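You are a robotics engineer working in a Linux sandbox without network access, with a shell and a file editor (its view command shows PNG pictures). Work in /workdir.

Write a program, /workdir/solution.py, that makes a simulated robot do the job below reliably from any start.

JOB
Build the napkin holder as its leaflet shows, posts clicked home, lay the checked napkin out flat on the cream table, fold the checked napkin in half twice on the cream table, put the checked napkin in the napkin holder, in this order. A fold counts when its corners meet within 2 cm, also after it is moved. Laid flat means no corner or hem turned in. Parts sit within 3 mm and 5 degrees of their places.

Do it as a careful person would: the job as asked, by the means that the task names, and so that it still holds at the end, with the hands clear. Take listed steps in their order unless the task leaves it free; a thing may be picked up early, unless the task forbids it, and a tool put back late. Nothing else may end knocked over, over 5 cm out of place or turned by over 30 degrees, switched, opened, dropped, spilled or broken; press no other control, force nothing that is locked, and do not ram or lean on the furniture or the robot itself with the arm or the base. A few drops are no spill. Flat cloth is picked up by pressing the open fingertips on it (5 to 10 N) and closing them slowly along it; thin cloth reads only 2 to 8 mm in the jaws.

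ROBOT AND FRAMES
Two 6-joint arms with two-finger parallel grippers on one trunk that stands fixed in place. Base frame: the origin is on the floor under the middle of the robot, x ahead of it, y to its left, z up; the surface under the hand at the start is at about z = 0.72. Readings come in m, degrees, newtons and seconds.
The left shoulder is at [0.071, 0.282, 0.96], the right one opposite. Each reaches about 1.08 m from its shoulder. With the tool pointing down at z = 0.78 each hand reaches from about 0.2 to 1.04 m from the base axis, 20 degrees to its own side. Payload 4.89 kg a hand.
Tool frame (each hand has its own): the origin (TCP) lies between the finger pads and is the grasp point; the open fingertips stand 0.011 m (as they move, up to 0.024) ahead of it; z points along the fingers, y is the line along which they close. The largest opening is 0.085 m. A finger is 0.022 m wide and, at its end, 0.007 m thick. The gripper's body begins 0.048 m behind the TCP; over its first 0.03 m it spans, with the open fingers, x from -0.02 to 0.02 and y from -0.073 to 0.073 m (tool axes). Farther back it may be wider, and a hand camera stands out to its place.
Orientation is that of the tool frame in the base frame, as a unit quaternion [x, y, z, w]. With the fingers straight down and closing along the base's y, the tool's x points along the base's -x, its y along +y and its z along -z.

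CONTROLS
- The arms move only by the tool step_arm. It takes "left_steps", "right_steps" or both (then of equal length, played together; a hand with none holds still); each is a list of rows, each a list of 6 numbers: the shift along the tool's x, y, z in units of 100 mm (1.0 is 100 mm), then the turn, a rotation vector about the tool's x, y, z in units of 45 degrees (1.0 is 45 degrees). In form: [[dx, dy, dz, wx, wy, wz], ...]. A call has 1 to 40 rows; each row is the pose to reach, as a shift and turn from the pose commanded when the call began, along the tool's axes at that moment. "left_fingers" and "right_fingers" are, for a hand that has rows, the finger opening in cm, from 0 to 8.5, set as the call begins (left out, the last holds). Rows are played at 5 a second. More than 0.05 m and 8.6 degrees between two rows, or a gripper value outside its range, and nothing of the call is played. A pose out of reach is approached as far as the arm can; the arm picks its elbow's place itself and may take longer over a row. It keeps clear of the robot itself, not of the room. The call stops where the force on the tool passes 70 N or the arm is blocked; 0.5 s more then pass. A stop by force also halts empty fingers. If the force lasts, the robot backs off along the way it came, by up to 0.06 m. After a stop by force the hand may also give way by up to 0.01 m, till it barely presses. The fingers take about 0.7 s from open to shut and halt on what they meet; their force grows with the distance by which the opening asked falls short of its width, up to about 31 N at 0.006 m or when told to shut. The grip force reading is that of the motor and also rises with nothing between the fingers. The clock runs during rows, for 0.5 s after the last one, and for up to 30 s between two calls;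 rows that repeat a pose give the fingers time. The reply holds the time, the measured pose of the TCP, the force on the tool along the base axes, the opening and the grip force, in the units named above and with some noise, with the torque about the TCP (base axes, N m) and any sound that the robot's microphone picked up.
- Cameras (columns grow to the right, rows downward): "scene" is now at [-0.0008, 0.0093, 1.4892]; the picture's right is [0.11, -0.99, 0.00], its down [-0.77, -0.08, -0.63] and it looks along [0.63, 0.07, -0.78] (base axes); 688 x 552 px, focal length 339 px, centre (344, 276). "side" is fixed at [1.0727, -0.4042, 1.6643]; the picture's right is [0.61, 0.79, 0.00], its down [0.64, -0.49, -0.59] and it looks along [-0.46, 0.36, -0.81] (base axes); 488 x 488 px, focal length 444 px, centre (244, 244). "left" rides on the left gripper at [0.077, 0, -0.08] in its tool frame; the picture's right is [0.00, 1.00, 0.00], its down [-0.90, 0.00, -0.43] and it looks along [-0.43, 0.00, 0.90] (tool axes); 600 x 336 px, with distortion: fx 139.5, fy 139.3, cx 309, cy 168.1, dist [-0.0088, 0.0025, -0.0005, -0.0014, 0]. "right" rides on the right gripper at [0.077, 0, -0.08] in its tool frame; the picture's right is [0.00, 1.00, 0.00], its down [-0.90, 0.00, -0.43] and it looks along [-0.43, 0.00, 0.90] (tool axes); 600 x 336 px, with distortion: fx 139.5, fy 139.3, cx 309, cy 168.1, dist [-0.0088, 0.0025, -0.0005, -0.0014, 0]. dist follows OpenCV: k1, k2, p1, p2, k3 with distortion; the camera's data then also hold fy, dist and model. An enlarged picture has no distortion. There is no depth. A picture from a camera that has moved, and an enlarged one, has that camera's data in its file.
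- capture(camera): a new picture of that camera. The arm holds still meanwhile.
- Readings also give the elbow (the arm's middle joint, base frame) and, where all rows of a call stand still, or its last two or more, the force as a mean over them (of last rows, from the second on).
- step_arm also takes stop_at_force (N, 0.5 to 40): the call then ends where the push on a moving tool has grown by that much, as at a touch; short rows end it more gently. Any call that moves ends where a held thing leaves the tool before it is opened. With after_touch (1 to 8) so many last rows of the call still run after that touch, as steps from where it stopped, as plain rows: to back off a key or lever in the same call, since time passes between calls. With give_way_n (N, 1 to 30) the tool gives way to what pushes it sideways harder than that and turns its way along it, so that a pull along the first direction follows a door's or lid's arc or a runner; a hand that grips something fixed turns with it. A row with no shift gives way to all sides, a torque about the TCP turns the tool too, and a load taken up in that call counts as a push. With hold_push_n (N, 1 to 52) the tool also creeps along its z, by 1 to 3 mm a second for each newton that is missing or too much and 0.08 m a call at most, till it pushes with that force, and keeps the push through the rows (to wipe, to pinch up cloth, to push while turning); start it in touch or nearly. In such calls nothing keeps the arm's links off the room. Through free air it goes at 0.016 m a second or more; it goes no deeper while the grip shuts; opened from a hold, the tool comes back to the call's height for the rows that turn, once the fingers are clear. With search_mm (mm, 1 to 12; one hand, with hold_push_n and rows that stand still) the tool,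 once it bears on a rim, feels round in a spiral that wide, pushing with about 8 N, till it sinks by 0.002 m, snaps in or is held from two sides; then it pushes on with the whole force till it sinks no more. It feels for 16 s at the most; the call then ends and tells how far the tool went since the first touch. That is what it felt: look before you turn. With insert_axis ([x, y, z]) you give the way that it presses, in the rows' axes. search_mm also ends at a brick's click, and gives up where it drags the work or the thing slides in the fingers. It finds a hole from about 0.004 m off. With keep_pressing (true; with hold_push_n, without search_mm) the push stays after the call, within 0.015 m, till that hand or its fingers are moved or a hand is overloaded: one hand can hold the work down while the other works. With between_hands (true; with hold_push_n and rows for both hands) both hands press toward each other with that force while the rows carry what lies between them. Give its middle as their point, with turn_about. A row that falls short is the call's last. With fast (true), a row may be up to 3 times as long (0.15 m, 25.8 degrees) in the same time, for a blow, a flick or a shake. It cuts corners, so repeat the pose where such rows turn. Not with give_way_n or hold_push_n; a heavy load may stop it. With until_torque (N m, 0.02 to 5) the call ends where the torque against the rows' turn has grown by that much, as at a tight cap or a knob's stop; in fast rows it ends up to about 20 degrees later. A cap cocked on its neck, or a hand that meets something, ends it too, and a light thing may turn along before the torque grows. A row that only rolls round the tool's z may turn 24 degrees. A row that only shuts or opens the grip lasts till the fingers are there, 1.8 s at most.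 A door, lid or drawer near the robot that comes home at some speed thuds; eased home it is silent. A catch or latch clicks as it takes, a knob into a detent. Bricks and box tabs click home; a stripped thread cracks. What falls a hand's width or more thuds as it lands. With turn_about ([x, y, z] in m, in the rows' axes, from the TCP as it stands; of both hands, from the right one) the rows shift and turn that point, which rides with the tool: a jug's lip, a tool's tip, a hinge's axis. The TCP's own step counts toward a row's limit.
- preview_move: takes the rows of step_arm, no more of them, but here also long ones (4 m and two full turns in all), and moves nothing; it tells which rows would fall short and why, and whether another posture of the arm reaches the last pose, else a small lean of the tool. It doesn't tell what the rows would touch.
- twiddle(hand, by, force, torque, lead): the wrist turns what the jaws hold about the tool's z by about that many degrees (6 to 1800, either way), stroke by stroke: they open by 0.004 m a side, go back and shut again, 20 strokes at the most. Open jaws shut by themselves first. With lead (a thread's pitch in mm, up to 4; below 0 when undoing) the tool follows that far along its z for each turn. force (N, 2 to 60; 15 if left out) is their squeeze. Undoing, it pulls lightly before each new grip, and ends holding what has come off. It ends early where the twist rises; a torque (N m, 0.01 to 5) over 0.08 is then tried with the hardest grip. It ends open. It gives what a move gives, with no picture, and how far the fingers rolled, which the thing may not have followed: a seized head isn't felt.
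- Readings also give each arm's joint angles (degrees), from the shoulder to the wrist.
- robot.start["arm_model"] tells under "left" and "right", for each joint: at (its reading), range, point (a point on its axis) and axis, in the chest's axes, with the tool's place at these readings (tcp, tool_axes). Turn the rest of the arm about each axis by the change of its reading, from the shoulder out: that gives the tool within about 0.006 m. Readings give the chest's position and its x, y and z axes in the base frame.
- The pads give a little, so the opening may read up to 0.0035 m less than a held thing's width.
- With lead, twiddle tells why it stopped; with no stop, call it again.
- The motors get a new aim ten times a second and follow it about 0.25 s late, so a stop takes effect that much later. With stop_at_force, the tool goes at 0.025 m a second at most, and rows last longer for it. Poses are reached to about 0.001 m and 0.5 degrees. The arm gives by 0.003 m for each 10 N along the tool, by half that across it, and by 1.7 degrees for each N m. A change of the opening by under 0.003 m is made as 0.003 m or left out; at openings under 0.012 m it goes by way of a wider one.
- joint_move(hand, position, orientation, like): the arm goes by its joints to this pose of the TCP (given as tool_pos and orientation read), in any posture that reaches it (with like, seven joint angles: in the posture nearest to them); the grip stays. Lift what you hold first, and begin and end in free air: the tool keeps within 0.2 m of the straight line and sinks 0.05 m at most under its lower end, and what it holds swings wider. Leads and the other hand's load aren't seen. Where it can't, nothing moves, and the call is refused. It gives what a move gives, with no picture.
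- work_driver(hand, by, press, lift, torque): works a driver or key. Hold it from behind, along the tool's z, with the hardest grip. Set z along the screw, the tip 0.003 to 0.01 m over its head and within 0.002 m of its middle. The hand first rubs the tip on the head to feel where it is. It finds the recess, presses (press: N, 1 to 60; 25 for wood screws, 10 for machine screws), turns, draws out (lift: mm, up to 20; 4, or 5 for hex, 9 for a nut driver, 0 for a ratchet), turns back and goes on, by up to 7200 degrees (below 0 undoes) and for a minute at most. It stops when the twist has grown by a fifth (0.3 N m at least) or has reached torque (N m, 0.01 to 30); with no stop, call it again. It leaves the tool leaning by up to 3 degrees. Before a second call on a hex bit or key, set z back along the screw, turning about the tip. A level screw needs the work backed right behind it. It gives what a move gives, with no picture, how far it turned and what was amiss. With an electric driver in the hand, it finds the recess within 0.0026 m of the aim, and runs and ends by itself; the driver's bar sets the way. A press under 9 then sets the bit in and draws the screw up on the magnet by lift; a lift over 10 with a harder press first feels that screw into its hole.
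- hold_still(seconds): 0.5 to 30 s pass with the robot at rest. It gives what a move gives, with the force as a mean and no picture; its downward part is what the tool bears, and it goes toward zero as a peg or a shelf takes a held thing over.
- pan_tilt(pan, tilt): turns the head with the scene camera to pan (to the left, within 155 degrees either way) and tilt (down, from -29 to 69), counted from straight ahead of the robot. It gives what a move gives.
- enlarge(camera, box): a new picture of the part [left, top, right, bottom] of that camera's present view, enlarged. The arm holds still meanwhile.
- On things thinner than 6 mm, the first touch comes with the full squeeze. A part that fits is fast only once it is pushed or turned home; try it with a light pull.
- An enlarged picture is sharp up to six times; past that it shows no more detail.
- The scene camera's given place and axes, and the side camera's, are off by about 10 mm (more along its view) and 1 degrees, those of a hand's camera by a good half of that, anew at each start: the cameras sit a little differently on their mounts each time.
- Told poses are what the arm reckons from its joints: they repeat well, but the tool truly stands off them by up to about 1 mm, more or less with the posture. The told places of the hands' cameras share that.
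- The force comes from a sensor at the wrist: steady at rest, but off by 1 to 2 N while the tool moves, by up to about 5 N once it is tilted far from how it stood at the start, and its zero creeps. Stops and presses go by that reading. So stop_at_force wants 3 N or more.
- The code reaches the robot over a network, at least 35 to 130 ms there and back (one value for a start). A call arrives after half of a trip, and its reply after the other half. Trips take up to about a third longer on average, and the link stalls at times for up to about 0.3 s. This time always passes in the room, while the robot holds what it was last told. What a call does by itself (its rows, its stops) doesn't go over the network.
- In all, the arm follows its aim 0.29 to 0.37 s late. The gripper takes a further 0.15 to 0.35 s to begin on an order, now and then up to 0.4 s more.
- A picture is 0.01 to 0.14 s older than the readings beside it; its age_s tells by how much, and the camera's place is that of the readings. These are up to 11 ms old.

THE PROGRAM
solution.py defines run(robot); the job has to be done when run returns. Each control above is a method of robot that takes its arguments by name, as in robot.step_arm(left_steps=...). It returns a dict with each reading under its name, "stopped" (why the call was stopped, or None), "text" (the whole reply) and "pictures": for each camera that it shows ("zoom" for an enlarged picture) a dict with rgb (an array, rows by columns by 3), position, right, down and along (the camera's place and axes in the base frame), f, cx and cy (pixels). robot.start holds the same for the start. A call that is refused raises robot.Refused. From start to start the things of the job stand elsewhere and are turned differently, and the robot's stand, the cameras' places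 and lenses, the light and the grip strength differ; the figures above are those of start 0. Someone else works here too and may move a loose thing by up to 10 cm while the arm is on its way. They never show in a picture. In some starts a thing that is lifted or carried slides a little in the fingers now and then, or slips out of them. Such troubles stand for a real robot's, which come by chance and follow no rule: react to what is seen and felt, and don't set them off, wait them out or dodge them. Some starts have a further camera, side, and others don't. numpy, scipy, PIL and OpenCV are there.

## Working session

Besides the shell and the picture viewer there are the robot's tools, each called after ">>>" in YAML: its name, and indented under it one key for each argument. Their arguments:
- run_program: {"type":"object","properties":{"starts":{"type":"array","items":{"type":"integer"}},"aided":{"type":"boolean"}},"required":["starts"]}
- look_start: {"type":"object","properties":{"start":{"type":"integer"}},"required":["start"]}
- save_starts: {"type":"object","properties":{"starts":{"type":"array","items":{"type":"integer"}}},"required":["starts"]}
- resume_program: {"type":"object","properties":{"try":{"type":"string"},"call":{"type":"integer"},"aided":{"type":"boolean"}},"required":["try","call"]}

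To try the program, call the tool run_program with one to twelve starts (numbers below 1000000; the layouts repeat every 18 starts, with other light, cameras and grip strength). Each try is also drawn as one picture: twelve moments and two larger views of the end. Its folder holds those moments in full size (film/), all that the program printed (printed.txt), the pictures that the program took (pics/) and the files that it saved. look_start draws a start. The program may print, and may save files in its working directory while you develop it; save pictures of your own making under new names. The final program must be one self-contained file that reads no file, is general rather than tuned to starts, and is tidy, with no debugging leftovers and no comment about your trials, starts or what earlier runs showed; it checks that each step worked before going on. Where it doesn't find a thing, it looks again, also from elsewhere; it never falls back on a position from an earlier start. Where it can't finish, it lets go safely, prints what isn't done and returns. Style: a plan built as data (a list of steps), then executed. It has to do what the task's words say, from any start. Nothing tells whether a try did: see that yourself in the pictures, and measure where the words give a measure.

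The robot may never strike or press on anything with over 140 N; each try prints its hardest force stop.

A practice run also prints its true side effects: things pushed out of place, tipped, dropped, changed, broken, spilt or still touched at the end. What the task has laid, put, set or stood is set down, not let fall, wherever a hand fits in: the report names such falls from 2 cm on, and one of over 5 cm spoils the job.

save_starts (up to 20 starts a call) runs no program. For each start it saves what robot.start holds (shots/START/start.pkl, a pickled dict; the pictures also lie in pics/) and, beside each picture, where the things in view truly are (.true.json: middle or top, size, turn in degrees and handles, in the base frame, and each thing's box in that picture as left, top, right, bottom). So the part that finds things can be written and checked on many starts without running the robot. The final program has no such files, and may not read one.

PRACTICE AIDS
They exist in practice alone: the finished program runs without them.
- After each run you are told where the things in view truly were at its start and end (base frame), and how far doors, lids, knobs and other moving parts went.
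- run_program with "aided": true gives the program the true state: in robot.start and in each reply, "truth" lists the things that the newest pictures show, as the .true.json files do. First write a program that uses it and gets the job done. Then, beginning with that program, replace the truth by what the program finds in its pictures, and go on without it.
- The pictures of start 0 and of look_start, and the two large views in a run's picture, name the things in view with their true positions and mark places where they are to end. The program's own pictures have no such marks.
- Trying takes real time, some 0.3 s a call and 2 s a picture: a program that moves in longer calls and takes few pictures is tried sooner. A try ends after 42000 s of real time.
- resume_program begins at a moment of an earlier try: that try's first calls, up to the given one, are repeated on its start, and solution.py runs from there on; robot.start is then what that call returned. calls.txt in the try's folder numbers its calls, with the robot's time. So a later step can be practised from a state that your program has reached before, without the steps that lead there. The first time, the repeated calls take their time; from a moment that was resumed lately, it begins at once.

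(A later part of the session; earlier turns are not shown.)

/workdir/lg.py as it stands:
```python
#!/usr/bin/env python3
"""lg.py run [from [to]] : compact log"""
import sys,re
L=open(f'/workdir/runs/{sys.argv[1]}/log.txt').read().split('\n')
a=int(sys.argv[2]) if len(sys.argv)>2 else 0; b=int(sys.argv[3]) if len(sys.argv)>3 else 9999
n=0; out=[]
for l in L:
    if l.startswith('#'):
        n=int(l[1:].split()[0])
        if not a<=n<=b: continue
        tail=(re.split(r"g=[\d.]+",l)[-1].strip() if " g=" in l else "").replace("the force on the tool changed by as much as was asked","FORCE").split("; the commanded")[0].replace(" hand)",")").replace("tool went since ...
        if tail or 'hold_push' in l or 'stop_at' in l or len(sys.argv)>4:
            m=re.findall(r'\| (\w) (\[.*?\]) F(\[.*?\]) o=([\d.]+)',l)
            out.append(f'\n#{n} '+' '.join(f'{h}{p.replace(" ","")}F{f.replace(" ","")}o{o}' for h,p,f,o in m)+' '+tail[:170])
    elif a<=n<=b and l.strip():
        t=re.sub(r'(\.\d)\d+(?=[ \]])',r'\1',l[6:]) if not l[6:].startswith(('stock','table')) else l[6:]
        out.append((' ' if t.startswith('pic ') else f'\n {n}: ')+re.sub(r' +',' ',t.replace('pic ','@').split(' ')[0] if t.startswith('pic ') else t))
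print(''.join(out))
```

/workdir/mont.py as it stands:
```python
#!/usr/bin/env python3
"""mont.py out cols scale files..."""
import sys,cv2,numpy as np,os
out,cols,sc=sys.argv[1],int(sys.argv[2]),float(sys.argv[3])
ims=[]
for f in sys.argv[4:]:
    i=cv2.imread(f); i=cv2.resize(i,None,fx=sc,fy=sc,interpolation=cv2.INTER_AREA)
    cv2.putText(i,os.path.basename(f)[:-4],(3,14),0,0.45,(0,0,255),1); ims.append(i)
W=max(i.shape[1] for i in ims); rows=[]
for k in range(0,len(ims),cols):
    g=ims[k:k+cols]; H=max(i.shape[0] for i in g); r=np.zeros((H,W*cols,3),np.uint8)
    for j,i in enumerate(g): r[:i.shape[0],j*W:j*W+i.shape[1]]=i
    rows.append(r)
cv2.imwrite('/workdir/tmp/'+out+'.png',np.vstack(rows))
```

```bash
cd /workdir; cat src/core.py; grep -n "def " src/bench.py src/build.py; sed -n '/^def pull_holder/,/^def [a-z_]*(.*):$/p' src/build.py | head -60
```

```text
import collections
import functools
import itertools
import re

import cv2
import numpy as np
from scipy import ndimage, optimize
from scipy.spatial.transform import Rotation

HANDS = ("left", "right")
SIDES = {"left": 1, "right": -1}
TABLE = 0.72
AHEAD, LEFT, UP = np.eye(3)
DOWN = np.diag([-1.0, 1.0, -1.0])
TIP = 0.024


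class Trouble(Exception):
    """A step did not work out."""


class Spoilt(Trouble):
    """The napkin has to be laid out anew."""


# ---------------------------------------------------------------- geometry

def other(hand):
    return HANDS[hand == "left"]


def vec(*values):
    return np.array(values, float)


def norm(v):
    return float(np.linalg.norm(v))


def unit(v):
    return np.asarray(v, float) / max(norm(v), 1e-12)


def at_height(p, z):
    return vec(p[0], p[1], z)


def heading(v):
    return float(np.degrees(np.arctan2(v[1], v[0])))


def direction(degrees):
    return vec(np.cos(np.radians(degrees)), np.sin(np.radians(degrees)), 0)


def wrap(degrees, period=360.0):
    return (degrees + period / 2) % period - period / 2


def rotation(rotvec):
    return cv2.Rodrigues(np.asarray(rotvec, float))[0]


def turn(axis, degrees):
    return rotation(unit(axis) * np.radians(degrees))


def pose(position, axes=None):
    frame = np.eye(4)
    frame[:3, 3] = position
    if axes is not None:
        frame[:3, :3] = axes
    return frame


def shifted(frame, shift):
    return pose(frame[:3, 3] + shift, frame[:3, :3])


def apply(frame, points):
    return np.asarray(points) @ frame[:3, :3].T + frame[:3, 3]


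def facing(yaw, tilt=0.0, lean=0.0):
    """Tool axes: fingers down and the camera's back towards `yaw`; `tilt` swings the fingertips
    forward about the closing line, `lean` swings them to the left."""
    return turn(UP, yaw) @ turn((1, 0, 0), lean) @ turn((0, 1, 0), -tilt) @ DOWN


def swing_and_yaw(axes):
    pivot = np.cross(-UP, axes[:, 2])
    swing = unit(pivot) * np.arctan2(norm(pivot), -axes[2, 2])
    return swing, heading(-(rotation(-swing) @ axes)[:, 0])


# ---------------------------------------------------------------- the arms

class Arm:
    """Closed-form inverse kinematics of one arm, elbow up, from the robot's own arm model."""

    def __init__(self, name, start):
        model = start["arm_model"][name]
        points = np.array(model["point"]) + start["chest position"]
        across = unit(model["axis"][1])
        flat = [p - across * (p @ across) for p in points]
        self.mirror = vec(1, -1 if name == "left" else 1, 1)
        self.root = points[0]
        self.upper, self.fore = norm(flat[3] - flat[1]), norm(flat[4] - flat[3])
        self.side = abs((points[5] - points[0]) @ across)
        self.wrist = abs((points[6] - points[5]) @ unit(model["axis"][5]))
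        self.hand = abs((np.array(model["tcp"]) - model["point"][5]) @ unit(model["axis"][6]))
        self.limits = np.delete(np.array(model["range"]), 2, 0)

    def solve(self, frame):
        """Joint angles and the places of shoulder, elbow, forearm's end and two wrist joints."""
        x, z = frame[:3, 0] * self.mirror, frame[:3, 2] * self.mirror
        centre = (frame[:3, 3] - self.root) * self.mirror - z * self.hand
        if np.hypot(*centre[:2]) < self.side + 0.05:
            return None
        pan = heading(centre) - np.degrees(np.arcsin(self.side / np.hypot(*centre[:2])))
        out, across = direction(pan), direction(pan + 90)
        link = unit(np.cross(z, across))
        end = centre - link * self.wrist - across * self.side
        bend = (end @ end - self.upper ** 2 - self.fore ** 2) / (2 * self.upper * self.fore)
        if abs(bend) >= 1:
            return None
        elbow = np.arccos(bend)
        lift = np.arctan2(end @ out, end[2]) - np.arctan2(self.fore * np.sin(elbow), self.upper + self.fore * bend)
        pitch = np.degrees(lift + elbow) - wrap(np.degrees(np.arctan2(link @ out, link[2])) - 90)
        roll = np.degrees(np.arctan2(np.cross(x, link) @ z, -x @ link))
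        angles = vec(pan, np.degrees(lift), np.degrees(elbow), pitch, np.degrees(np.arccos(z @ across)), roll)
        knee = self.upper * (out * np.sin(lift) + UP * np.cos(lift))
        places = np.array([across * self.side, knee, end, end + across * self.side, centre])
        return angles, places * self.mirror + self.root

    def margin(self, frame):
        """Degrees left to the nearest joint limit or singular posture; below 0 if out of reach."""
        solution = self.solve(frame)
        if solution is None:
            return -90.0
        q = solution[0]
        return float(min((q - self.limits[:, 0]).min(), (self.limits[:, 1] - q).min(),
                         q[2] - 10, q[4] - 20, 160 - q[4]))

    def yaw(self, frame):
        """The tool's yaw, counted so that a straight change of it keeps the last joint in range."""
        yaw = swing_and_yaw(frame[:3, :3])[1]
        solution = self.solve(frame)
        rough = heading(frame[:3, 3] - self.root) if solution is None else \
            (solution[0][0] - solution[0][5]) * self.mirror[1]
        return rough + wrap(yaw - rough)

    def line(self, begin, end):
        """The pose as a function of the share of the way, and the turn in degrees."""
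        swings = [swing_and_yaw(f[:3, :3])[0] for f in (begin, end)]
        yaws = [self.yaw(f) for f in (begin, end)]

        def between(s):
            axes = rotation(swings[0] + s * (swings[1] - swings[0])) @ facing(yaws[0] + s * (yaws[1] - yaws[0]))
            return pose(begin[:3, 3] + s * (end[:3, 3] - begin[:3, 3]), axes)

        stops = [between(s)[:3, :3] for s in np.linspace(0, 1, 5)]
        return between, 4 * max(np.degrees(Rotation.from_matrix(a.T @ b).magnitude())
                                for a, b in zip(stops, stops[1:]))


class Rig:
    """The robot's calls, in poses of the base frame."""

    def __init__(self, robot):
        self.robot = robot
        self.state, self.snaps = dict(robot.start), 0
        self.arms = {hand: Arm(hand, robot.start) for hand in HANDS}

    def call(self, name, **arguments):
        reply = getattr(self.robot, name)(**arguments)
        self.state.update(reply)
        self.snaps += bool(re.search(r"heard:.*(snap|click)", reply["text"]))
        return reply

    def tool(self, hand):
        return pose(self.state[hand + "_tool_pos"], Rotation.from_quat(self.state[hand + "_orientation"]).as_matrix())

    def place(self, hand):
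        return np.array(self.state[hand + "_tool_pos"])

    def force(self, hand):
        return np.array(self.state[hand + "_ft_force"])

    def opening(self, hand):
        return self.state[hand + "_opening"]

    def rows(self, paths, speed):
        """Cut the hands' paths, which have equally many stops, into rows that they play together."""
        rows = {hand: [] for hand in paths}
        last = {hand: self.tool(hand) for hand in paths}
        for stops in zip(*paths.values()):
            goal = dict(zip(paths, stops))
            lines = {hand: self.arms[hand].line(last[hand], goal[hand]) for hand in paths}
            count = max(max(norm(goal[h][:3, 3] - last[h][:3, 3]) * 5 / speed, lines[h][1] / 8.2) for h in paths)
            count = max(1, int(np.ceil(count - 0.02)))
            for hand in paths:
                rows[hand] += [lines[hand][0](k / count) for k in range(1, count + 1)]
            last = goal
        return rows

    def follow(self, paths, speed=0.24, fingers=None, rest=0, **options):
        """Move along straight pieces at `speed` (m/s); `fingers` is an opening in m."""
        rows = self.rows(paths, speed)
        rows = {hand: frames + frames[-1:] * rest for hand, frames in rows.items()}
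        origin = {hand: self.tool(hand) for hand in paths}
        for first in range(0, len(next(iter(rows.values()))), 40):
            arguments = dict(options)
            for hand, frames in rows.items():
                steps = [np.linalg.inv(origin[hand]) @ frame for frame in frames[first:first + 40]]
                arguments[hand + "_steps"] = [
                    np.r_[s[:3, 3] * 10, Rotation.from_matrix(s[:3, :3]).as_rotvec() * 4 / np.pi].tolist()
                    for s in steps]
                origin[hand] = origin[hand] @ steps[-1]
                if fingers is not None:
                    arguments[hand + "_fingers"] = 100 * float(fingers)
            reply = self.call("step_arm", **arguments)
            # Cloth that only brushes off a finger ends a call too; the opening tells afterwards what is still held.
            parted = re.search(r"row (\d+).*left the tool", reply["stopped"] or "")
            if parted:
                return self.follow({hand: frames[first + int(parted[1]) - 1:] for hand, frames in rows.items()}, speed, fingers, **options)
            if reply["stopped"]:
                break
        return reply

    def move(self, hand, *stops, **options):
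        return self.follow({hand: stops}, **options)

    def nudge(self, hand, shift, **options):
        return self.move(hand, shifted(self.tool(hand), shift), **options)

    def stay(self, hands, rows=2, fingers=None, **options):
        for hand in [hands] if isinstance(hands, str) else hands:
            options[hand + "_steps"] = [[0.0] * 6] * rows
            if fingers is not None:
                options[hand + "_fingers"] = 100 * float(fingers)
        return self.call("step_arm", **options)
src/bench.py:5:def block(middle, half, axes=None):
src/bench.py:9:def block_of(shape, frame):
src/bench.py:13:def room_around(balls, blocks):
src/bench.py:21:def hand_balls(opening):
src/bench.py:32:    def __init__(self, shape, frame):
src/bench.py:36:    def place(self):
src/bench.py:43:    def __init__(self, part, hand, grip, place):
src/bench.py:47:    def tool(self, frame):
src/bench.py:55:    def __init__(self, robot):
src/bench.py:64:    def things(self, skip=None):
src/bench.py:71:    def fixtures(self):
src/bench.py:81:    def blocks(self, skip=None):
src/bench.py:89:    def carries(self, hand):
src/bench.py:92:    def room(self, hand, tool, opening, blocks, loaded=False):
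src/bench.py:104:    def passable(self, hand, stops, blocks):
src/bench.py:112:    def ways(self, hand, here, goal):
src/bench.py:124:    def travel(self, hand, goal, fingers=None, speed=0.24):
src/bench.py:135:    def park(self, hand):
src/bench.py:140:    def take_over(self, hand):
src/bench.py:144:    def viewpoint(self, hand, target, distance, yaw=0.0):
src/bench.py:153:    def view(self, hand, points, distance, yaw=0.0):
src/bench.py:162:    def nearer_hand(self, place):
src/bench.py:165:    def supports(self, middle, half, cell):
src/bench.py:174:def apart(bench, tools):
src/bench.py:186:def touching(point, axes, opening=0.0):
src/bench.py:192:def area(middle, half, height=0.05):
src/bench.py:209:    def __init__(self, shape, closing, angle, shift=0.0, spare=0.003):
src/bench.py:229:def backed(tool, shape):
src/bench.py:234:def holds(bench, shape, frame, blocks, hands=HANDS, slant=0.3):
src/bench.py:253:def best_leg(first, second):
src/bench.py:259:def rests(bench, part, blocks):
src/bench.py:275:def route(bench, part, goal):
src/build.py:5:def locate_plate(bench):
src/build.py:20:def nearest_alike(frame, model, symmetries):
src/build.py:24:def calibrate(bench, hand):
src/build.py:34:    def fit(guess):
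src/build.py:47:def get_bearings(bench):
src/build.py:67:def track_holder(bench, views, span=0.006, held=()):
src/build.py:71:    def fit(guess):
src/build.py:84:def holder_box(bench):
src/build.py:88:def check_holder(bench, hand=None):
src/build.py:99:def holder_shape(seats):
src/build.py:107:def take_stock(bench):
src/build.py:133:def gap_between(first, second):
src/build.py:138:def sight_part(bench, view, part):
src/build.py:151:def close_on(bench, hand, grip, tool):
src/build.py:164:def gripping(rig, hand, grip):
src/build.py:168:def let_go(bench, hand, grip):
src/build.py:174:def pick(bench, part, hand, grip, tool):
src/build.py:193:def check_load(bench):
src/build.py:203:    def fit(x, z, angle):
src/build.py:204:        def placed(values):
src/build.py:222:def set_down(bench, frame):
src/build.py:232:def enter_post(bench, seat, seated):
src/build.py:250:def enter_slat(bench, seat, seated):
src/build.py:257:    def swung(tool, axis, degrees, shift=0.0):
src/build.py:261:    def feel(shift):
src/build.py:280:def insert(bench, seat, frame):
src/build.py:301:def press(bench, top, forces, enough):
src/build.py:324:def press_home(bench, seat):
src/build.py:347:def pull_holder(bench, seat, shift):
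src/build.py:367:def free_space(bench, shape, frame, blocks):
src/build.py:373:def shoves(bench, part):
src/build.py:391:def shove(bench, parts):
src/build.py:406:def edge_rests(bench, blocks):
src/build.py:414:def hand_overs(bench, part):
src/build.py:437:def stand_up(bench, parts):
src/build.py:465:def urgency(bench, part):
src/build.py:472:def fit_part(bench, seat):
src/build.py:501:def put_back(bench):
src/build.py:511:def sort_out_parts(bench):
def pull_holder(bench, seat, shift):
    """Slide the holder by the middle of one of its slats."""
    check_holder(bench)
    frame = bench.holder @ SEATS[seat]
    blocks = bench.fixtures()
    cost, hand, grip, tool, _ = best_leg(*[{key: hold for key, hold in holds(bench, SLAT, place, blocks).items() if key[1].centred}
                                           for place in (frame, shifted(frame, shift))])
    if cost == np.inf:
        raise Trouble("no hand reaches the holder's side")
    bench.take_over(hand)
    bench.travel(hand, shifted(tool, UP * 0.06), fingers=grip.width + PLAY)
    close_on(bench, hand, grip, tool)
    start = bench.rig.place(hand)
    bench.rig.nudge(hand, shift, speed=0.06)
    bench.holder = shifted(bench.holder, at_height(bench.rig.place(hand) - start, 0))
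    let_go(bench, hand, grip)
    check_holder(bench)
    press_home(bench, seat)


def free_space(bench, shape, frame, blocks):
```

```bash
cd /workdir; sed -n 1,205p src/bench.py; cat st.py; cat mock.py | head -120
```

```text
# ---------------------------------------------------------------- the work place and the ways through it

def block(middle, half, axes=None):
    return pose(middle, axes), np.asarray(half, float)


def block_of(shape, frame):
    return frame @ pose(shape.middle), shape.half


def room_around(balls, blocks):
    """The least distance between balls, rows of (middle, radius), and blocks."""
    frames, halves = np.array([b[0] for b in blocks]), np.array([b[1] for b in blocks])
    beyond = np.abs((balls[:, :3] - frames[:, None, :3, 3]) @ frames[:, :3, :3]) - halves[:, None]
    return float((np.linalg.norm(np.maximum(beyond, 0), axis=2) + np.minimum(beyond.max(2), 0) - balls[:, 3]).min())


@functools.cache
def hand_balls(opening):
    """Balls that fill the hand and its camera; the larger ones are oversized to keep them farther off."""
    tip, y = tip_reach(opening), opening / 2
    half = [(x, y + 0.0035, tip - z, 0.0035) for x in (-0.008, 0, 0.008) for z in (0.003, 0.011)]
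    half += [(x, y + 0.007, tip - z, 0.007) for x in (-0.004, 0.004) for z in (0.021, 0.033)]
    half += [(0, y + 0.016, tip - 0.052, 0.016), (0, 0.045 + opening / 8, -0.064, 0.024), (0, 0.015, -0.068, 0.024)]
    middle = [(0, 0, -0.105, 0.048), (0, 0, -0.15, 0.052), (0, 0, -0.2, 0.055), (0.083, 0, -0.09, 0.027)]
    return np.array(half + [(x, -y, z, r) for x, y, z, r in half] + middle)


class Part:
    def __init__(self, shape, frame):
        self.shape, self.frame = shape, frame

    @property
    def place(self):
        return self.frame[:3, 3]


class Load:
    """A part in a hand: `frame` is its frame in the tool's, `origin` where it was taken from."""

    def __init__(self, part, hand, grip, place):
        self.shape, self.origin, self.hand, self.grip = part.shape, part.frame, hand, grip
        self.frame = pose(place * (1, 0, 1), grip.frame[:3, :3].T)

    def tool(self, frame):
        """The tool pose that puts the part in that frame."""
        return frame @ np.linalg.inv(self.frame)


class Bench:
    """What is known of the table and the things on it; moves the hands past them."""

    def __init__(self, robot):
        self.rig = Rig(robot)
        self.eyes = {hand: Eye(self.rig, hand) for hand in HANDS}
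        self.holder = self.table = self.heap = self.load = None
        self.back, self.back_end = 2.0, 2.0
        self.spot = self.napkin = self.seen = self.trail = None
        self.hems, self.pinches, self.rounds, self.missed, self.turns = [], [], [], [], 0
        self.fitted, self.loose, self.clicked = {}, [], set()

    def things(self, skip=None):
        """The plate and the parts, as (shape, frame)."""
        if self.holder is None:
            return []
        return ([(PLATE, self.holder)] + [(shape, self.holder @ SEATS[seat]) for seat, shape in self.fitted.items()]
                + [(part.shape, part.frame) for part in self.loose if part is not skip])

    def fixtures(self):
        """The table, the robot's stand and trunk, and whatever stands behind the work and beside the table."""
        lean = turn((0, 1, 0), 30)
        blocks = [block((1, 0, TABLE - 1), (2, 2, 1)), block((-0.1, 0, 0.4), (0.28, 0.7, 0.4)), block((-0.2, 0, 0.5), (0.25, 0.06, 1)),
                  block(vec(self.back, self.back_end - 2, TABLE) + lean[:, 0], (1, 2, 0.33), lean)]
        if self.table is not None:
            (near, _, _), (far, left, _) = self.table.min(0), self.table.max(0)
            blocks += [block((near + 1, left + 1.12, TABLE), (1, 1, 0.2)), block((far + 1.01, 0, TABLE + 1.11), (1, 3, 1))]
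        return blocks

    def blocks(self, skip=None):
        """All that the hands have to miss: the fixtures and the things."""
        blocks = self.fixtures()
        blocks += [block_of(SLAB if shape is PLATE else shape, frame) for shape, frame in self.things(skip)]
        if self.holder is not None:
            blocks += [(self.holder @ pose(peg), vec(0.004, 0.004, 0.009)) for peg in PEGS]
        return blocks + ([] if self.heap is None else [self.heap])

    def carries(self, hand):
        return self.load is not None and self.load.hand == hand

    def room(self, hand, tool, opening, blocks, loaded=False):
        """The least distance of hand and wrist from the blocks; below 0 also where the arm can't take the pose."""
        arm = self.rig.arms[hand]
        if arm.margin(tool) < 4:
            return -1.0
        balls = hand_balls(round(opening, 3)).copy()
        if loaded and self.carries(hand):
            balls = np.r_[balls, np.insert(apply(self.load.frame, self.load.shape.hull), 3, 0.009, axis=1)]
        balls[:, :3] = apply(tool, balls[:, :3])
        other_arm = block(arm.root * (1, -1, 1) + (0.09, 0, 0.24), (0.13, 0.14, 0.35))
        return room_around(np.r_[balls, np.c_[arm.solve(tool)[1][2:], np.full(3, 0.075)]], blocks + [other_arm])

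    def passable(self, hand, stops, blocks):
        for begin, end in zip(stops, stops[1:]):
            between, angle = self.rig.arms[hand].line(begin, end)
            count = 2 + int(max(norm(end[:3, 3] - begin[:3, 3]) / 0.025, angle / 8))
            if min(self.room(hand, between(k / count), 0.06, blocks, True) for k in range(1, count)) < 0:
                return False
        return True

    def ways(self, hand, here, goal):
        """The stops between two poses, by ever higher ways; a part is carried low where it can be."""
        arm = self.rig.arms[hand]
        if self.carries(hand):
            yield [here, shifted(goal, UP * (here - goal)[2, 3])]
            yield [here, goal]
        for height in (0.83, 0.92, 1.05):
            first, last = (shifted(frame, UP * max(0, height - frame[2, 3])) for frame in (here, goal))
            yield [first, last]
            out = direction(heading((first + last)[:3, 3] - 2 * arm.root))
            yield [first, pose(at_height(arm.root + out * 0.5, height + 0.05), facing((arm.yaw(first) + arm.yaw(last)) / 2)), last]

    def travel(self, hand, goal, fingers=None, speed=0.24):
        """Up, across and down to the goal, by the lowest way that is free."""
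        here, blocks = self.rig.tool(hand), self.blocks()
        stops = next((stops for stops in self.ways(hand, here, goal) if self.passable(hand, stops, blocks)), None)
        if stops is None:
            raise Trouble(f"no free way for the {hand} hand")
        stops = [b for a, b in zip([here] + stops, stops + [goal]) if not np.allclose(a, b)]
        reply = self.rig.move(hand, *stops or [goal], fingers=fingers, speed=speed)
        if reply["stopped"] or norm(self.rig.place(hand) - goal[:3, 3]) > 0.01:
            raise Trouble(f"the {hand} hand did not get there: {reply['stopped']}")

    def park(self, hand):
        spot = vec(0.33, SIDES[hand] * 0.75, 1.08)
        if norm(self.rig.place(hand) - spot) > 0.05:
            self.travel(hand, pose(spot, facing(SIDES[hand] * 20)))

    def take_over(self, hand):
        """Get the other arm out of this one's way."""
        self.park(other(hand))

    def viewpoint(self, hand, target, distance, yaw=0.0):
        """A pose from which the hand's camera sees the target from as straight above as the arm allows."""
        out, blocks = heading(target - self.rig.arms[hand].root), self.blocks()
        for lean in (-10, 0, 10, 20, 30, 40, 50):
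            tool = self.eyes[hand].aim(target, distance, turn(direction(out - 90), lean) @ facing(yaw))
            if self.room(hand, tool, 0.085, blocks) > 0.02:
                return tool
        return None

    def view(self, hand, points, distance, yaw=0.0):
        """Go and look at the points from above."""
        tool = self.viewpoint(hand, np.mean(points, axis=0), distance, yaw)
        if tool is None:
            raise Trouble(f"the {hand} hand's camera can't get there")
        self.take_over(hand)
        self.travel(hand, tool, fingers=0.085)
        return self.eyes[hand].look(points)

    def nearer_hand(self, place):
        return min(HANDS, key=lambda hand: abs(norm(at_height(place - self.rig.arms[hand].root, 0)) - 0.5))

    def supports(self, middle, half, cell):
        """Points of a grid about `middle` on the table or on the plate."""
        places = Plan(middle, half, cell).grid().reshape(-1, 3)
        places = places[inside(self.table, places) > -0.01]
        on_plate = np.abs(apply(np.linalg.inv(self.holder), places)[:, :2]).max(1) < SLAB.half[0]
        places[on_plate, 2] = self.holder[2, 3]
        return places


def apart(bench, tools):
    """The least distance between the two hands and arms in these poses."""
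    balls, own = [], hand_balls(0.06)
    for hand, tool in tools.items():
        arm = bench.rig.arms[hand]
        joints = (arm.solve(tool) or (None, np.array([arm.root, apply(tool, -UP * arm.hand)])))[1]
        links = np.linspace(joints[:-1], joints[1:], 5).reshape(-1, 3)
        balls.append(np.r_[np.c_[apply(tool, own[:, :3]), own[:, 3]], np.c_[links, np.full(len(links), 0.072)]])
    first, second = balls[0][:, None], balls[1]
    return (np.linalg.norm((first - second)[..., :3], axis=2) - (first + second)[..., 3]).min()


def touching(point, axes, opening=0.0):
    """The tool pose whose fingertips stand over the point, with their lowest edge at its height."""
    drop = 0.011 * abs(axes[2, 0]) + (opening / 2 + 0.007) * abs(axes[2, 1])
    return pose(point + UP * drop - axes[:, 2] * tip_reach(opening), axes)


def area(middle, half, height=0.05):
    """The corners of a box that stands on the table."""
    return at_height(middle, TABLE + height / 2) + SIGNS * (half, half, height / 2)


# ---------------------------------------------------------------- grips and regrips

SEATS = {("post", k): pose(PEGS[k] + UP * POST.half[2]) for k in range(4)}
SEATS |= {("slat", k): pose((PEGS[k] + PEGS[(k + 1) % 4]) / 2 + UP * 0.028, turn(UP, 90 * k)) for k in range(4)}
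LEFT_SLAT, NEAR_SLAT, RIGHT_SLAT, FAR_SLAT = (("slat", k) for k in range(4))
SYMMETRIES = {POST: [pose((0, 0, 0), turn(UP, 90 * k)) for k in range(4)],
              SLAT: [np.diag([a, b, a * b, 1.0]) for a in (1, -1) for b in (1, -1)]}


"recorded state -> bench"
import sys; sys.path.insert(0,'/workdir')
import ds,types,time,pickle,cv2,glob
from ds import *
G=load('core','eye','fit','find','outline','bench','build','hands','room','flat','fold'); G['variant']=lambda n,o:o[0]; G['note']=lambda *a:None; ds.g.update(G); globals().update(G)
S0=pickle.load(open('/workdir/shots/0/start.pkl','rb'))
def bench_of(s):
    if isinstance(s,str): s=pickle.load(open(s,'rb'))
    b=Bench(types.SimpleNamespace(start=S0))
    b.table,b.holder,b.spot,b.trail=s['table'],s['holder'],s['spot'],s['trail']; b.back,b.back_end=s['back']; b.fitted={k:(POST if k[0]=='post' else SLAT) for k in SEATS}
    b.hems=s.get('more',{}).get('hems',[])
    return b
def layouts():
    "one bench per layout"
    out={s%18:bench_of(sorted(glob.glob(f'/workdir/runs/062_start{s}/d*_state.pk'))[0]) for s in range(84,96)}
    for f in sorted(glob.glob('/workdir/runs/0[6-9]*_start*/'),reverse=True):
        k=int(f.split('start')[1].split('/')[0].split('_')[0])%18; p=sorted(glob.glob(f+'d*_state.pk'))
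        if k not in out and p:
            try: out[k]=bench_of(p[0])
            except Exception: pass
    return dict(sorted(out.items()))
def synth(c,yaw,a=.331,b=.331):
    plan=Plan(c,.45,.002,TABLE+.003); L=(plan.grid()-c)@turn(UP,yaw); m=(abs(L[...,0])<a/2+.002)&(abs(L[...,1])<b/2+.002)
    return Outline(plan,m,m&((abs(wrap(L[...,0],.083))<.003)|(abs(wrap(L[...,1],.083))<.003))&(np.abs(L[...,:2]).max(-1)<.162)&(np.abs(L[...,:2]).min(-1)<.12))
"""offline kinematic mock of the cloth stage, for all layouts"""
import sys,os,pickle,time,traceback
sys.path.insert(0,'/workdir'); import lib
os.chdir('/workdir/tmp/mock')
g=lib.load('core','eye','fit','find','outline','bench','build','hands','room','flat','fold','dev','main'); globals().update(g); g['DETAIL']=g['AGAIN']=False
BASES={0:(.67,.046),1:(.79,.045),2:(.84,.045),3:(.69,.045),4:(.59,-.355),5:(.74,-.005),6:(.64,-.105),7:(.44,-.105),8:(.69,-.055),9:(.49,.145),10:(.84,-.305),11:(.84,-.205),13:(.89,.045),14:(.59,-.455),15:(.84,-.055),16:(.54,-.005)}
class Robot:
    class Refused(Exception): pass
    def __init__(s,n):
        s.start=pickle.load(open(f'/workdir/shots/{n}/start.pkl','rb')); s.base=vec(*BASES[n],TABLE); s.holder=s.base.copy()
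        s.T={h:pose(s.start[h+'_tool_pos'],Rotation.from_quat(s.start[h+'_orientation']).as_matrix()) for h in HANDS}; s.o={h:.085 for h in HANDS}; s.t=0
        s.mount={h:np.linalg.inv(s.T[h])@camera_frame(s.start['pictures'][h]) for h in HANDS}
        s.cloth=(s.base+(0,.4,0),20,.17,.13,0); s.bad=[]; s.minapart=1
    def reply(s,**k):
        r=dict(t=s.t,text='',stopped=None,**k)
        for h in HANDS: r.update({h+'_tool_pos':s.T[h][:3,3].copy(),h+'_orientation':Rotation.from_matrix(s.T[h][:3,:3]).as_quat(),h+'_opening':s.o[h],h+'_ft_force':[0,0,0],h+'_gripper_force':0})
        return r
    def step_arm(s,**k):
        T0={h:s.T[h].copy() for h in HANDS}; n=max(len(k.get(h+'_steps',[])) for h in HANDS)
        for i in range(n):
            for h in HANDS:
                if h+'_steps' not in k: continue
                r=np.array(k[h+'_steps'][i]); T=T0[h]@pose(r[:3]/10,rotation(r[3:]*np.pi/4)); d,a=gap_between(s.T[h],T)
                if d>.05 or a>8.6: s.bad.append(('row',h,round(d,3),round(a,1)))
                s.T[h]=T; m=s.bench.rig.arms[h].margin(T)
                if m<2: s.bad.append((s.stage,h,T[:3,3].round(2).tolist(),round(m)))
                else:
                    b=hand_balls(round(s.o[h],3)).copy(); b[:,:3]=apply(T,b[:,:3]); rr=room_around(b,s.bench.blocks()[1:])
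                    if rr<0.001: s.bad.append((s.stage,h,'room',T[:3,3].round(2).tolist(),round(rr,3)))
            if all(s.bench.rig.arms[h].solve(s.T[h]) is not None for h in HANDS):
                a=apart(s.bench,s.T)
                if a<0.0: s.bad.append((s.stage,'apart',round(a,3)))
            if k.get('stop_at_force')==3 and 'left_steps' in k and norm((s.T['left']-s.T['right'])[:3,3])>(.39 if s.cloth[3]<.1 else .26): break
        for h in HANDS:
            if h+'_fingers' in k: s.o[h]=max(k[h+'_fingers']/100,.003 if s.stage in('fold','put_away') else .002)
        s.t+=n/5+.6
        return s.reply()
    def enlarge(s,camera,box):
        C=s.T[camera]@s.mount[camera]; l,t,r,b=box; z=min(600/(r-l),332/(b-t)); f=139.5*z; cx=300-((l+r)/2-309)*z; cy=166-((t+b)/2-168)*z
        u,v=np.meshgrid(np.arange(600)+.5,np.arange(332)+.5); d=np.dstack([(u-cx)/f,(v-cy)/f,np.ones_like(u)])@C[:3,:3].T
        P=C[:3,3]+d*((TABLE-C[2,3])/np.minimum(d[...,2],-1e-3))[...,None]; Q=P-s.base
        im=np.zeros((332,600,3))+(90,60,30); im[(Q[...,0]>-.245)&(Q[...,0]<.435)&(Q[...,1]<.66)]=(220,200,170)
        im[(Q[...,0]>.15)&(Q[...,1]<.05)&(Q[...,1]>-.4)]=(200,200,205); im[(abs(Q[...,1]+.77)<.13)&(abs(Q[...,0])<.1)]=(200,60,50)
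        im[np.abs(P-s.bench.holder[:3,3])[...,:2].max(-1)<.127]=(80,75,72)
        c,yaw,a,b,cut=s.cloth; L=(P-c)@turn(UP,yaw); m=(abs(L[...,0])<a/2+.003)&(abs(L[...,1])<b/2+.003)&(L[...,0]+L[...,1]<(a+b)/2+.01-cut)
        im[m]=(70,110,170); im[m&((abs(wrap(L[...,0],.083))<.003)|(abs(wrap(L[...,1],.083))<.003))&(np.abs(L[...,:2]).max(-1)<.162)&(np.abs(L[...,:2]).min(-1)<.12)]=(205,200,215)
        return s.reply(pictures={'zoom':dict(rgb=im.astype(np.uint8),position=C[:3,3],right=C[:3,0],down=C[:3,1],along=C[:3,2],f=f,cx=cx,cy=cy)})
def test(n):
    r=Robot(n); b=r.bench=Bench(r); B=r.base; open('log.txt','w'); said=[]
    g['note']=lambda *a: said.append(' '.join(map(str,a))) if a[0] in('plan','plan turn','turn','TROUBLE','sweep','crease','DEBUGFAIL') else None
    if 'D' not in os.environ: g['dbg']=g['dbg_cloth']=lambda *a:None
    b.holder=pose(B+UP*.012-AHEAD*(.09 if B[0]>.78 else 0)); b.fitted={s:(POST if s[0]=='post' else SLAT) for s in SEATS}; b.back=B[0]+.147
    b.table=np.array([B+vec(x,y,0) for x,y in((-.245,-1.2),(.32,-1.2),(.32,.66),(-.245,.66))]); b.napkin=r.cloth[0]
    for e in b.eyes.values(): e.white=np.log(vec(232,212,182))-np.log(vec(232,212,182)).mean()
    g['check_holder']=lambda *a:None
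    def pull(bench,seat,shift): bench.holder=shifted(bench.holder,shift)
    g['pull_holder']=pull
    def wrapf(name,before,after):
        o=ORIG.setdefault(name,g[name])
        def w(*a):
            r.stage=name; before(*a); x=o(*a); after(*a); r.stage='after '+name; return x
        g[name]=w
    nop=lambda *a:None; r.k=0; r.next=None
    def sp(bench,nap,plan):
        sh=plan.grasp.shape; plan=plan.landing; w=heading(plan.way); r.k+=sh is SQUARE
        r.cloth=(plan.centre,w,.42,.07,0) if sh is CONE else (plan.centre+plan.way*.1,w-45,.328,.328,.33) if sh is TRIANGLE else (plan.centre,w+2,.328,.328,.1*(r.k==1))
    def fo(bench,nap,plan,*a): r.next=plan and (plan.centre,heading(plan.way),.156,.331 if not bench.hems else .156,0)
    def st(*a): r.next=(at_height(b.holder[:3,3],TABLE),0,.16,.16,0)
    def rel(*a):
        if r.next: r.cloth,r.next=r.next,None
    def tn(bench,nap,place,angle):
        c,yaw,*rest=r.cloth; r.cloth=(place+turn(UP,angle)@at_height(c-nap.middle,0),yaw+angle,*rest)
    wrapf('turn_napkin',nop,tn); wrapf('spread_out',nop,sp); wrapf('fold',fo,nop); wrapf('put_away',st,nop); wrapf('release',nop,rel)
    r.stage='start'; t=time.time()
    try:
        for h in HANDS: b.park(h)
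        for step in PLAN[9:]: g[step.action.__name__](b,*step.arguments)
        if 'U' in os.environ: r.k=0; g['lay_flat'](b); g['fold_once'](b); r.k=0; g['lay_flat'](b)
        res='ok'
    except Trouble as e: res=f'{step.name}: {e}'
    seen={}
    for x in r.bad: seen.setdefault(x[:3] if x[2]=='room' else x[:2],x)
    print(n,BASES[n],res,'spot',None if b.spot is None else b.spot[:2].round(2),'holder',b.holder[:2,3].round(2),'t',round(r.t),'cpu',round(time.time()-t),len(r.bad),list(seen.values())[:5],''.join('\n      '+x for x in said[-int(os.environ.get('N',6)):]),flush=True)
ORIG={}
for n in map(int,sys.argv[1:]) if sys.argv[1:] else BASES: test(n)
```

```bash
cd /workdir; cat > tmp/sw.py <<'E'
import sys,re,glob
run=sys.argv[1]
for d in sorted(glob.glob(f'runs/{run}_start*'),key=lambda d:int(d.split('start')[1].split('_')[0])):
    L=open(d+'/log.txt').read().split('\n'); prev=None; ev=[]
    for l in L:
        m=re.match(r'   >> cloth (\d+) #(\d+) a=([\d.]+).*?(gap=([\d.]+))? open=(\S+)',l)
        if m:
            cur=(int(m[1]),int(m[2]),float(m[3]),m[5],m[6])
            if prev and ev and all(e=='sweep' for e in ev[:1]):
                print(d.split('start')[1],prev,'->',cur,ev,'WRECK' if cur[2]<prev[2]-.02 else '')
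            prev=cur; ev=[]
        elif l.startswith('   >> sweep'): ev.append('sweep')
        elif l.startswith('   >> round'): ev.append('round')
        elif l.startswith('   >> turn'): ev.append('turn')
        elif l.startswith('   >> fold'): ev.append('fold')
        elif l.startswith('   >> TROUBLE'): ev.append(l[14:50])
E
python3 tmp/sw.py 063
```

```text
96 (70, 361, 0.981, '0.012', '0.95') -> (71, 380, 0.975, '0.015', '0.94') ['sweep', 'sweep'] 
96 (73, 419, 0.997, '0.014', '0.96') -> (74, 439, 0.951, '0.016', '0.93') ['sweep', 'sweep'] WRECK
96 (76, 500, 0.985, '0.014', '0.96') -> (77, 522, 0.983, '0.009', '0.95') ['sweep', 'sweep'] 
96 (90, 721, 0.91, '0.034', '0.87') -> (91, 760, 0.994, '0.012', '0.95') ['sweep', 'sweep', 'sweep', 'sweep'] 
96 (91, 760, 0.994, '0.012', '0.95') -> (92, 780, 0.958, '0.012', '0.93') ['sweep', 'sweep'] WRECK
97 (76, 377, 0.926, '0.032', '0.89') -> (77, 405, 0.98, '0.015', '0.95') ['sweep', 'sweep', 'sweep'] 
97 (77, 405, 0.98, '0.015', '0.95') -> (78, 424, 0.986, '0.010', '0.95') ['sweep', 'sweep'] 
98 (73, 415, 0.977, '0.029', '0.95') -> (74, 427, 0.982, '0.008', '0.95') ['sweep'] 
98 (97, 836, 0.926, '0.026', '0.9') -> (98, 871, 0.948, '0.020', '0.92') ['sweep', 'sweep', 'sweep', 'sweep'] 
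98 (100, 910, 0.922, '0.041', '0.88') -> (101, 941, 0.912, '0.038', '0.87') ['sweep', 'sweep', 'sweep'] 
98 (103, 989, 0.998, '0.014', '0.97') -> (104, 1008, 0.971, '0.018', '0.94') ['sweep', 'sweep'] WRECK
98 (106, 1056, 0.957, '0.015', '0.93') -> (107, 1091, 0.959, '0.015', '0.93') ['sweep', 'sweep', 'sweep', 'sweep'] 
99 (73, 438, 0.984, '0.012', '0.96') -> (74, 460, 0.998, '0.005', '0.97') ['sweep', 'sweep'] 
99 (101, 872, 0.931, '0.027', '0.9') -> (102, 903, 0.963, '0.011', '0.94') ['sweep', 'sweep', 'sweep'] 
99 (102, 903, 0.963, '0.011', '0.94') -> (103, 925, 0.979, '0.012', '0.95') ['sweep', 'sweep'] 
99 (103, 925, 0.979, '0.012', '0.95') -> (104, 944, 1.0, '0.011', '0.97') ['sweep', 'sweep'] 
99 (104, 944, 1.0, '0.011', '0.97') -> (105, 955, 1.002, '0.009', '0.98') ['sweep'] 
100 (100, 929, 0.947, '0.044', '0.91') -> (101, 959, 0.963, '0.041', '0.92') ['sweep', 'sweep', 'sweep'] 
102 (74, 449, 0.979, '0.018', '0.94') -> (75, 471, 0.999, '0.017', '0.96') ['sweep', 'sweep'] 
102 (75, 471, 0.999, '0.017', '0.96') -> (76, 481, 1.011, '0.011', '0.98') ['sweep'] 
102 (76, 481, 1.011, '0.011', '0.98') -> (77, 490, 1.017, '0.004', '0.98') ['sweep'] 
103 (76, 450, 0.948, '0.050', '0.92') -> (77, 469, 0.942, '0.047', '0.92') ['sweep', 'sweep'] 
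103 (79, 508, 0.988, '0.035', '0.95') -> (80, 518, 0.97, '0.038', '0.95') ['sweep'] 
103 (83, 569, 0.987, '0.038', '0.97') -> (84, 581, 0.909, '0.043', '0.88') ['sweep'] WRECK
104 (69, 347, 0.928, '0.019', '0.9') -> (70, 385, 0.952, '0.020', '0.93') ['sweep', 'sweep', 'sweep', 'sweep'] 
104 (71, 412, 0.958, '0.034', '0.93') -> (72, 433, 0.939, '0.033', '0.91') ['sweep', 'sweep'] 
104 (73, 460, 0.942, '0.030', '0.91') -> (74, 491, 0.961, '0.033', '0.93') ['sweep', 'sweep', 'sweep'] 
104 (76, 531, 0.98, '0.038', '0.95') -> (77, 543, 0.965, '0.035', '0.93') ['sweep'] 
104 (78, 570, 0.975, '0.033', '0.95') -> (79, 598, 0.971, '0.039', '0.94') ['sweep', 'sweep', 'sweep'] 
104 (80, 641, 0.952, '0.041', '0.93') -> (81, 679, 0.982, '0.040', '0.95') ['sweep', 'sweep', 'sweep', 'sweep'] 
104 (81, 679, 0.982, '0.040', '0.95') -> (82, 699, 0.95, '0.042', '0.93') ['sweep', 'sweep'] WRECK
104 (83, 732, 0.961, '0.035', '0.93') -> (84, 752, 0.93, '0.044', '0.9') ['sweep', 'sweep'] WRECK
104 (85, 779, 0.969, '0.026', '0.94') -> (86, 798, 0.624, '0.086', '0.61') ['sweep', 'sweep'] WRECK
104 (91, 918, 0.943, '0.036', '0.91') -> (92, 954, 0.936, '0.040', '0.91') ['sweep', 'sweep', 'sweep', 'sweep'] 
104 (93, 997, 0.963, '0.043', '0.93') -> (94, 1017, 0.968, '0.038', '0.94') ['sweep', 'sweep'] 
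104 (95, 1044, 0.968, '0.038', '0.93') -> (96, 1064, 0.971, '0.038', '0.95') ['sweep', 'sweep'] 
104 (98, 1103, 0.959, '0.038', '0.92') -> (99, 1124, 0.95, '0.037', '0.92') ['sweep', 'sweep'] 
105 (80, 410, 0.989, '0.014', '0.95') -> (81, 423, 0.852, '0.053', '0.83') ['sweep'] WRECK
105 (83, 462, 0.992, '0.025', '0.95') -> (84, 474, 0.989, '0.017', '0.95') ['sweep'] 
106 (75, 445, 0.917, '0.034', '0.91') -> (76, 480, 0.96, '0.036', '0.93') ['sweep', 'sweep', 'sweep', 'sweep'] 
106 (76, 480, 0.96, '0.036', '0.93') -> (77, 509, 0.925, '0.039', '0.9') ['sweep', 'sweep', 'sweep'] WRECK
106 (78, 536, 0.958, '0.032', '0.93') -> (79, 565, 0.978, '0.028', '0.94') ['sweep', 'sweep', 'sweep'] 
106 (79, 565, 0.978, '0.028', '0.94') -> (80, 586, 0.972, '0.028', '0.94') ['sweep', 'sweep'] 
106 (81, 613, 0.992, '0.016', '0.97') -> (82, 633, 0.991, '0.026', '0.96') ['sweep', 'sweep'] 
106 (83, 660, 0.984, '0.024', '0.95') -> (84, 680, 0.979, '0.023', '0.95') ['sweep', 'sweep'] 
106 (85, 707, 0.964, '0.033', '0.93') -> (86, 733, 0.959, '0.038', '0.93') ['sweep', 'sweep', 'sweep'] 
106 (87, 760, 0.981, '0.026', '0.95') -> (88, 779, 0.959, '0.026', '0.93') ['sweep', 'sweep'] WRECK
106 (89, 806, 0.965, '0.027', '0.93') -> (90, 834, 0.967, '0.024', '0.93') ['sweep', 'sweep', 'sweep'] 
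106 (91, 861, 0.97, '0.026', '0.94') -> (92, 890, 0.969, '0.023', '0.95') ['sweep', 'sweep', 'sweep'] 
106 (93, 917, 0.982, '0.021', '0.96') -> (94, 939, 0.975, '0.021', '0.95') ['sweep', 'sweep'] 
106 (95, 966, 0.97, '0.025', '0.93') -> (96, 988, 0.985, '0.021', '0.95') ['sweep', 'sweep'] 
106 (96, 988, 0.985, '0.021', '0.95') -> (97, 1007, 1.001, '0.022', '0.97') ['sweep', 'sweep'] 
106 (97, 1007, 1.001, '0.022', '0.97') -> (98, 1016, 0.998, '0.019', '0.96') ['sweep'] 
106 (99, 1043, 0.97, '0.024', '0.94') -> (100, 1071, 0.957, '0.025', '0.93') ['sweep', 'sweep', 'sweep'] 
106 (101, 1098, 0.977, '0.022', '0.95') -> (102, 1119, 0.998, '0.022', '0.96') ['sweep', 'sweep'] 
106 (102, 1119, 0.998, '0.022', '0.96') -> (103, 1128, 0.999, '0.022', '0.97') ['sweep'] 
106 (105, 1167, 0.97, '0.021', '0.94') -> (106, 1196, 0.967, '0.025', '0.94') ['sweep', 'sweep', 'sweep'] 
107 (72, 376, 0.99, '0.020', '0.97') -> (73, 387, 0.994, '0.007', '0.97') ['sweep'] 
```

```bash
cd /workdir; R=runs/063_start; ./mont.py x 4 0.7 ${R}96/c073.jpg ${R}96/c074.jpg ${R}96/c091.jpg ${R}96/c092.jpg ${R}98/c103.jpg ${R}98/c104.jpg ${R}103/c083.jpg ${R}103/c084.jpg ${R}104/c085.jpg ${R}104/c086.jpg ${R}105/c080.jpg ${R}105/c081.jpg; python3 lg.py 063_start105 411 423; python3 lg.py 063_start103 570 581
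```

```text
#415 l[0.6461,0.1302,0.7455]F[0.3,0.9,-0.3]o0.0139 r[0.9127,-0.1023,0.7475]F[0.2,-0.4,0.6]o0.0136 
#416 l[0.6462,0.1301,0.7451]F[-1.4,1.2,6.6]o0.0139 r[0.9127,-0.1014,0.7461]F[-0.6,-1.5,6.5]o0.0136 
#417 l[0.6208,0.1514,0.7313]F[2.7,-3.7,8.0]o0.0852 r[0.9427,-0.1183,0.7326]F[-1.7,0.7,6.9]o0.0852 
#418 l[0.6201,0.1521,0.779]F[1.7,-0.1,-1.5]o0.084 r[0.9427,-0.1186,0.7799]F[-0.1,-0.3,-0.6]o0.0843 stopped in row 3 (right): the held thing left the tool
 423: cloth 81 #423 a=0.8 box=0.326x0.3 gap=0.0 open=0.8 top=0.7 d=[329, 324, 299, 277, 413, 454] z=[2, 1, 1, 1]
 423: turn [('l', [0.92, 0.0], -44, 8), ('r', [0.763, -0.1], -44, 0)]
 423: plan turn 88 88 [0.7 0.0]

#574 l[0.7158,0.149,0.7463]F[1.0,-0.3,0.6]o0.0144 r[0.9387,-0.0901,0.7476]F[-1.2,-0.3,0.0]o0.0144 
#575 l[0.7158,0.149,0.7457]F[-0.5,0.0,6.6]o0.0144 r[0.9398,-0.0892,0.7469]F[-2.5,-1.3,6.0]o0.0144 
#576 l[0.6907,0.1717,0.7311]F[2.2,-3.1,5.3]o0.0852 r[0.9693,-0.1068,0.7332]F[-3.4,2.0,4.8]o0.0844 
 581: cloth 84 #581 a=0.9 box=0.331x0.3 gap=0.0 open=0.8 top=0.7 d=[326, 296, 257, 297, 441, 386] z=[1, 5, 1, 1]
 581: turn [('l', [0.92, 0.0], -41, 8), ('r', [0.768, -0.0], -42, 0)]
 581: plan turn 83 83 [0.8 0.0]
```

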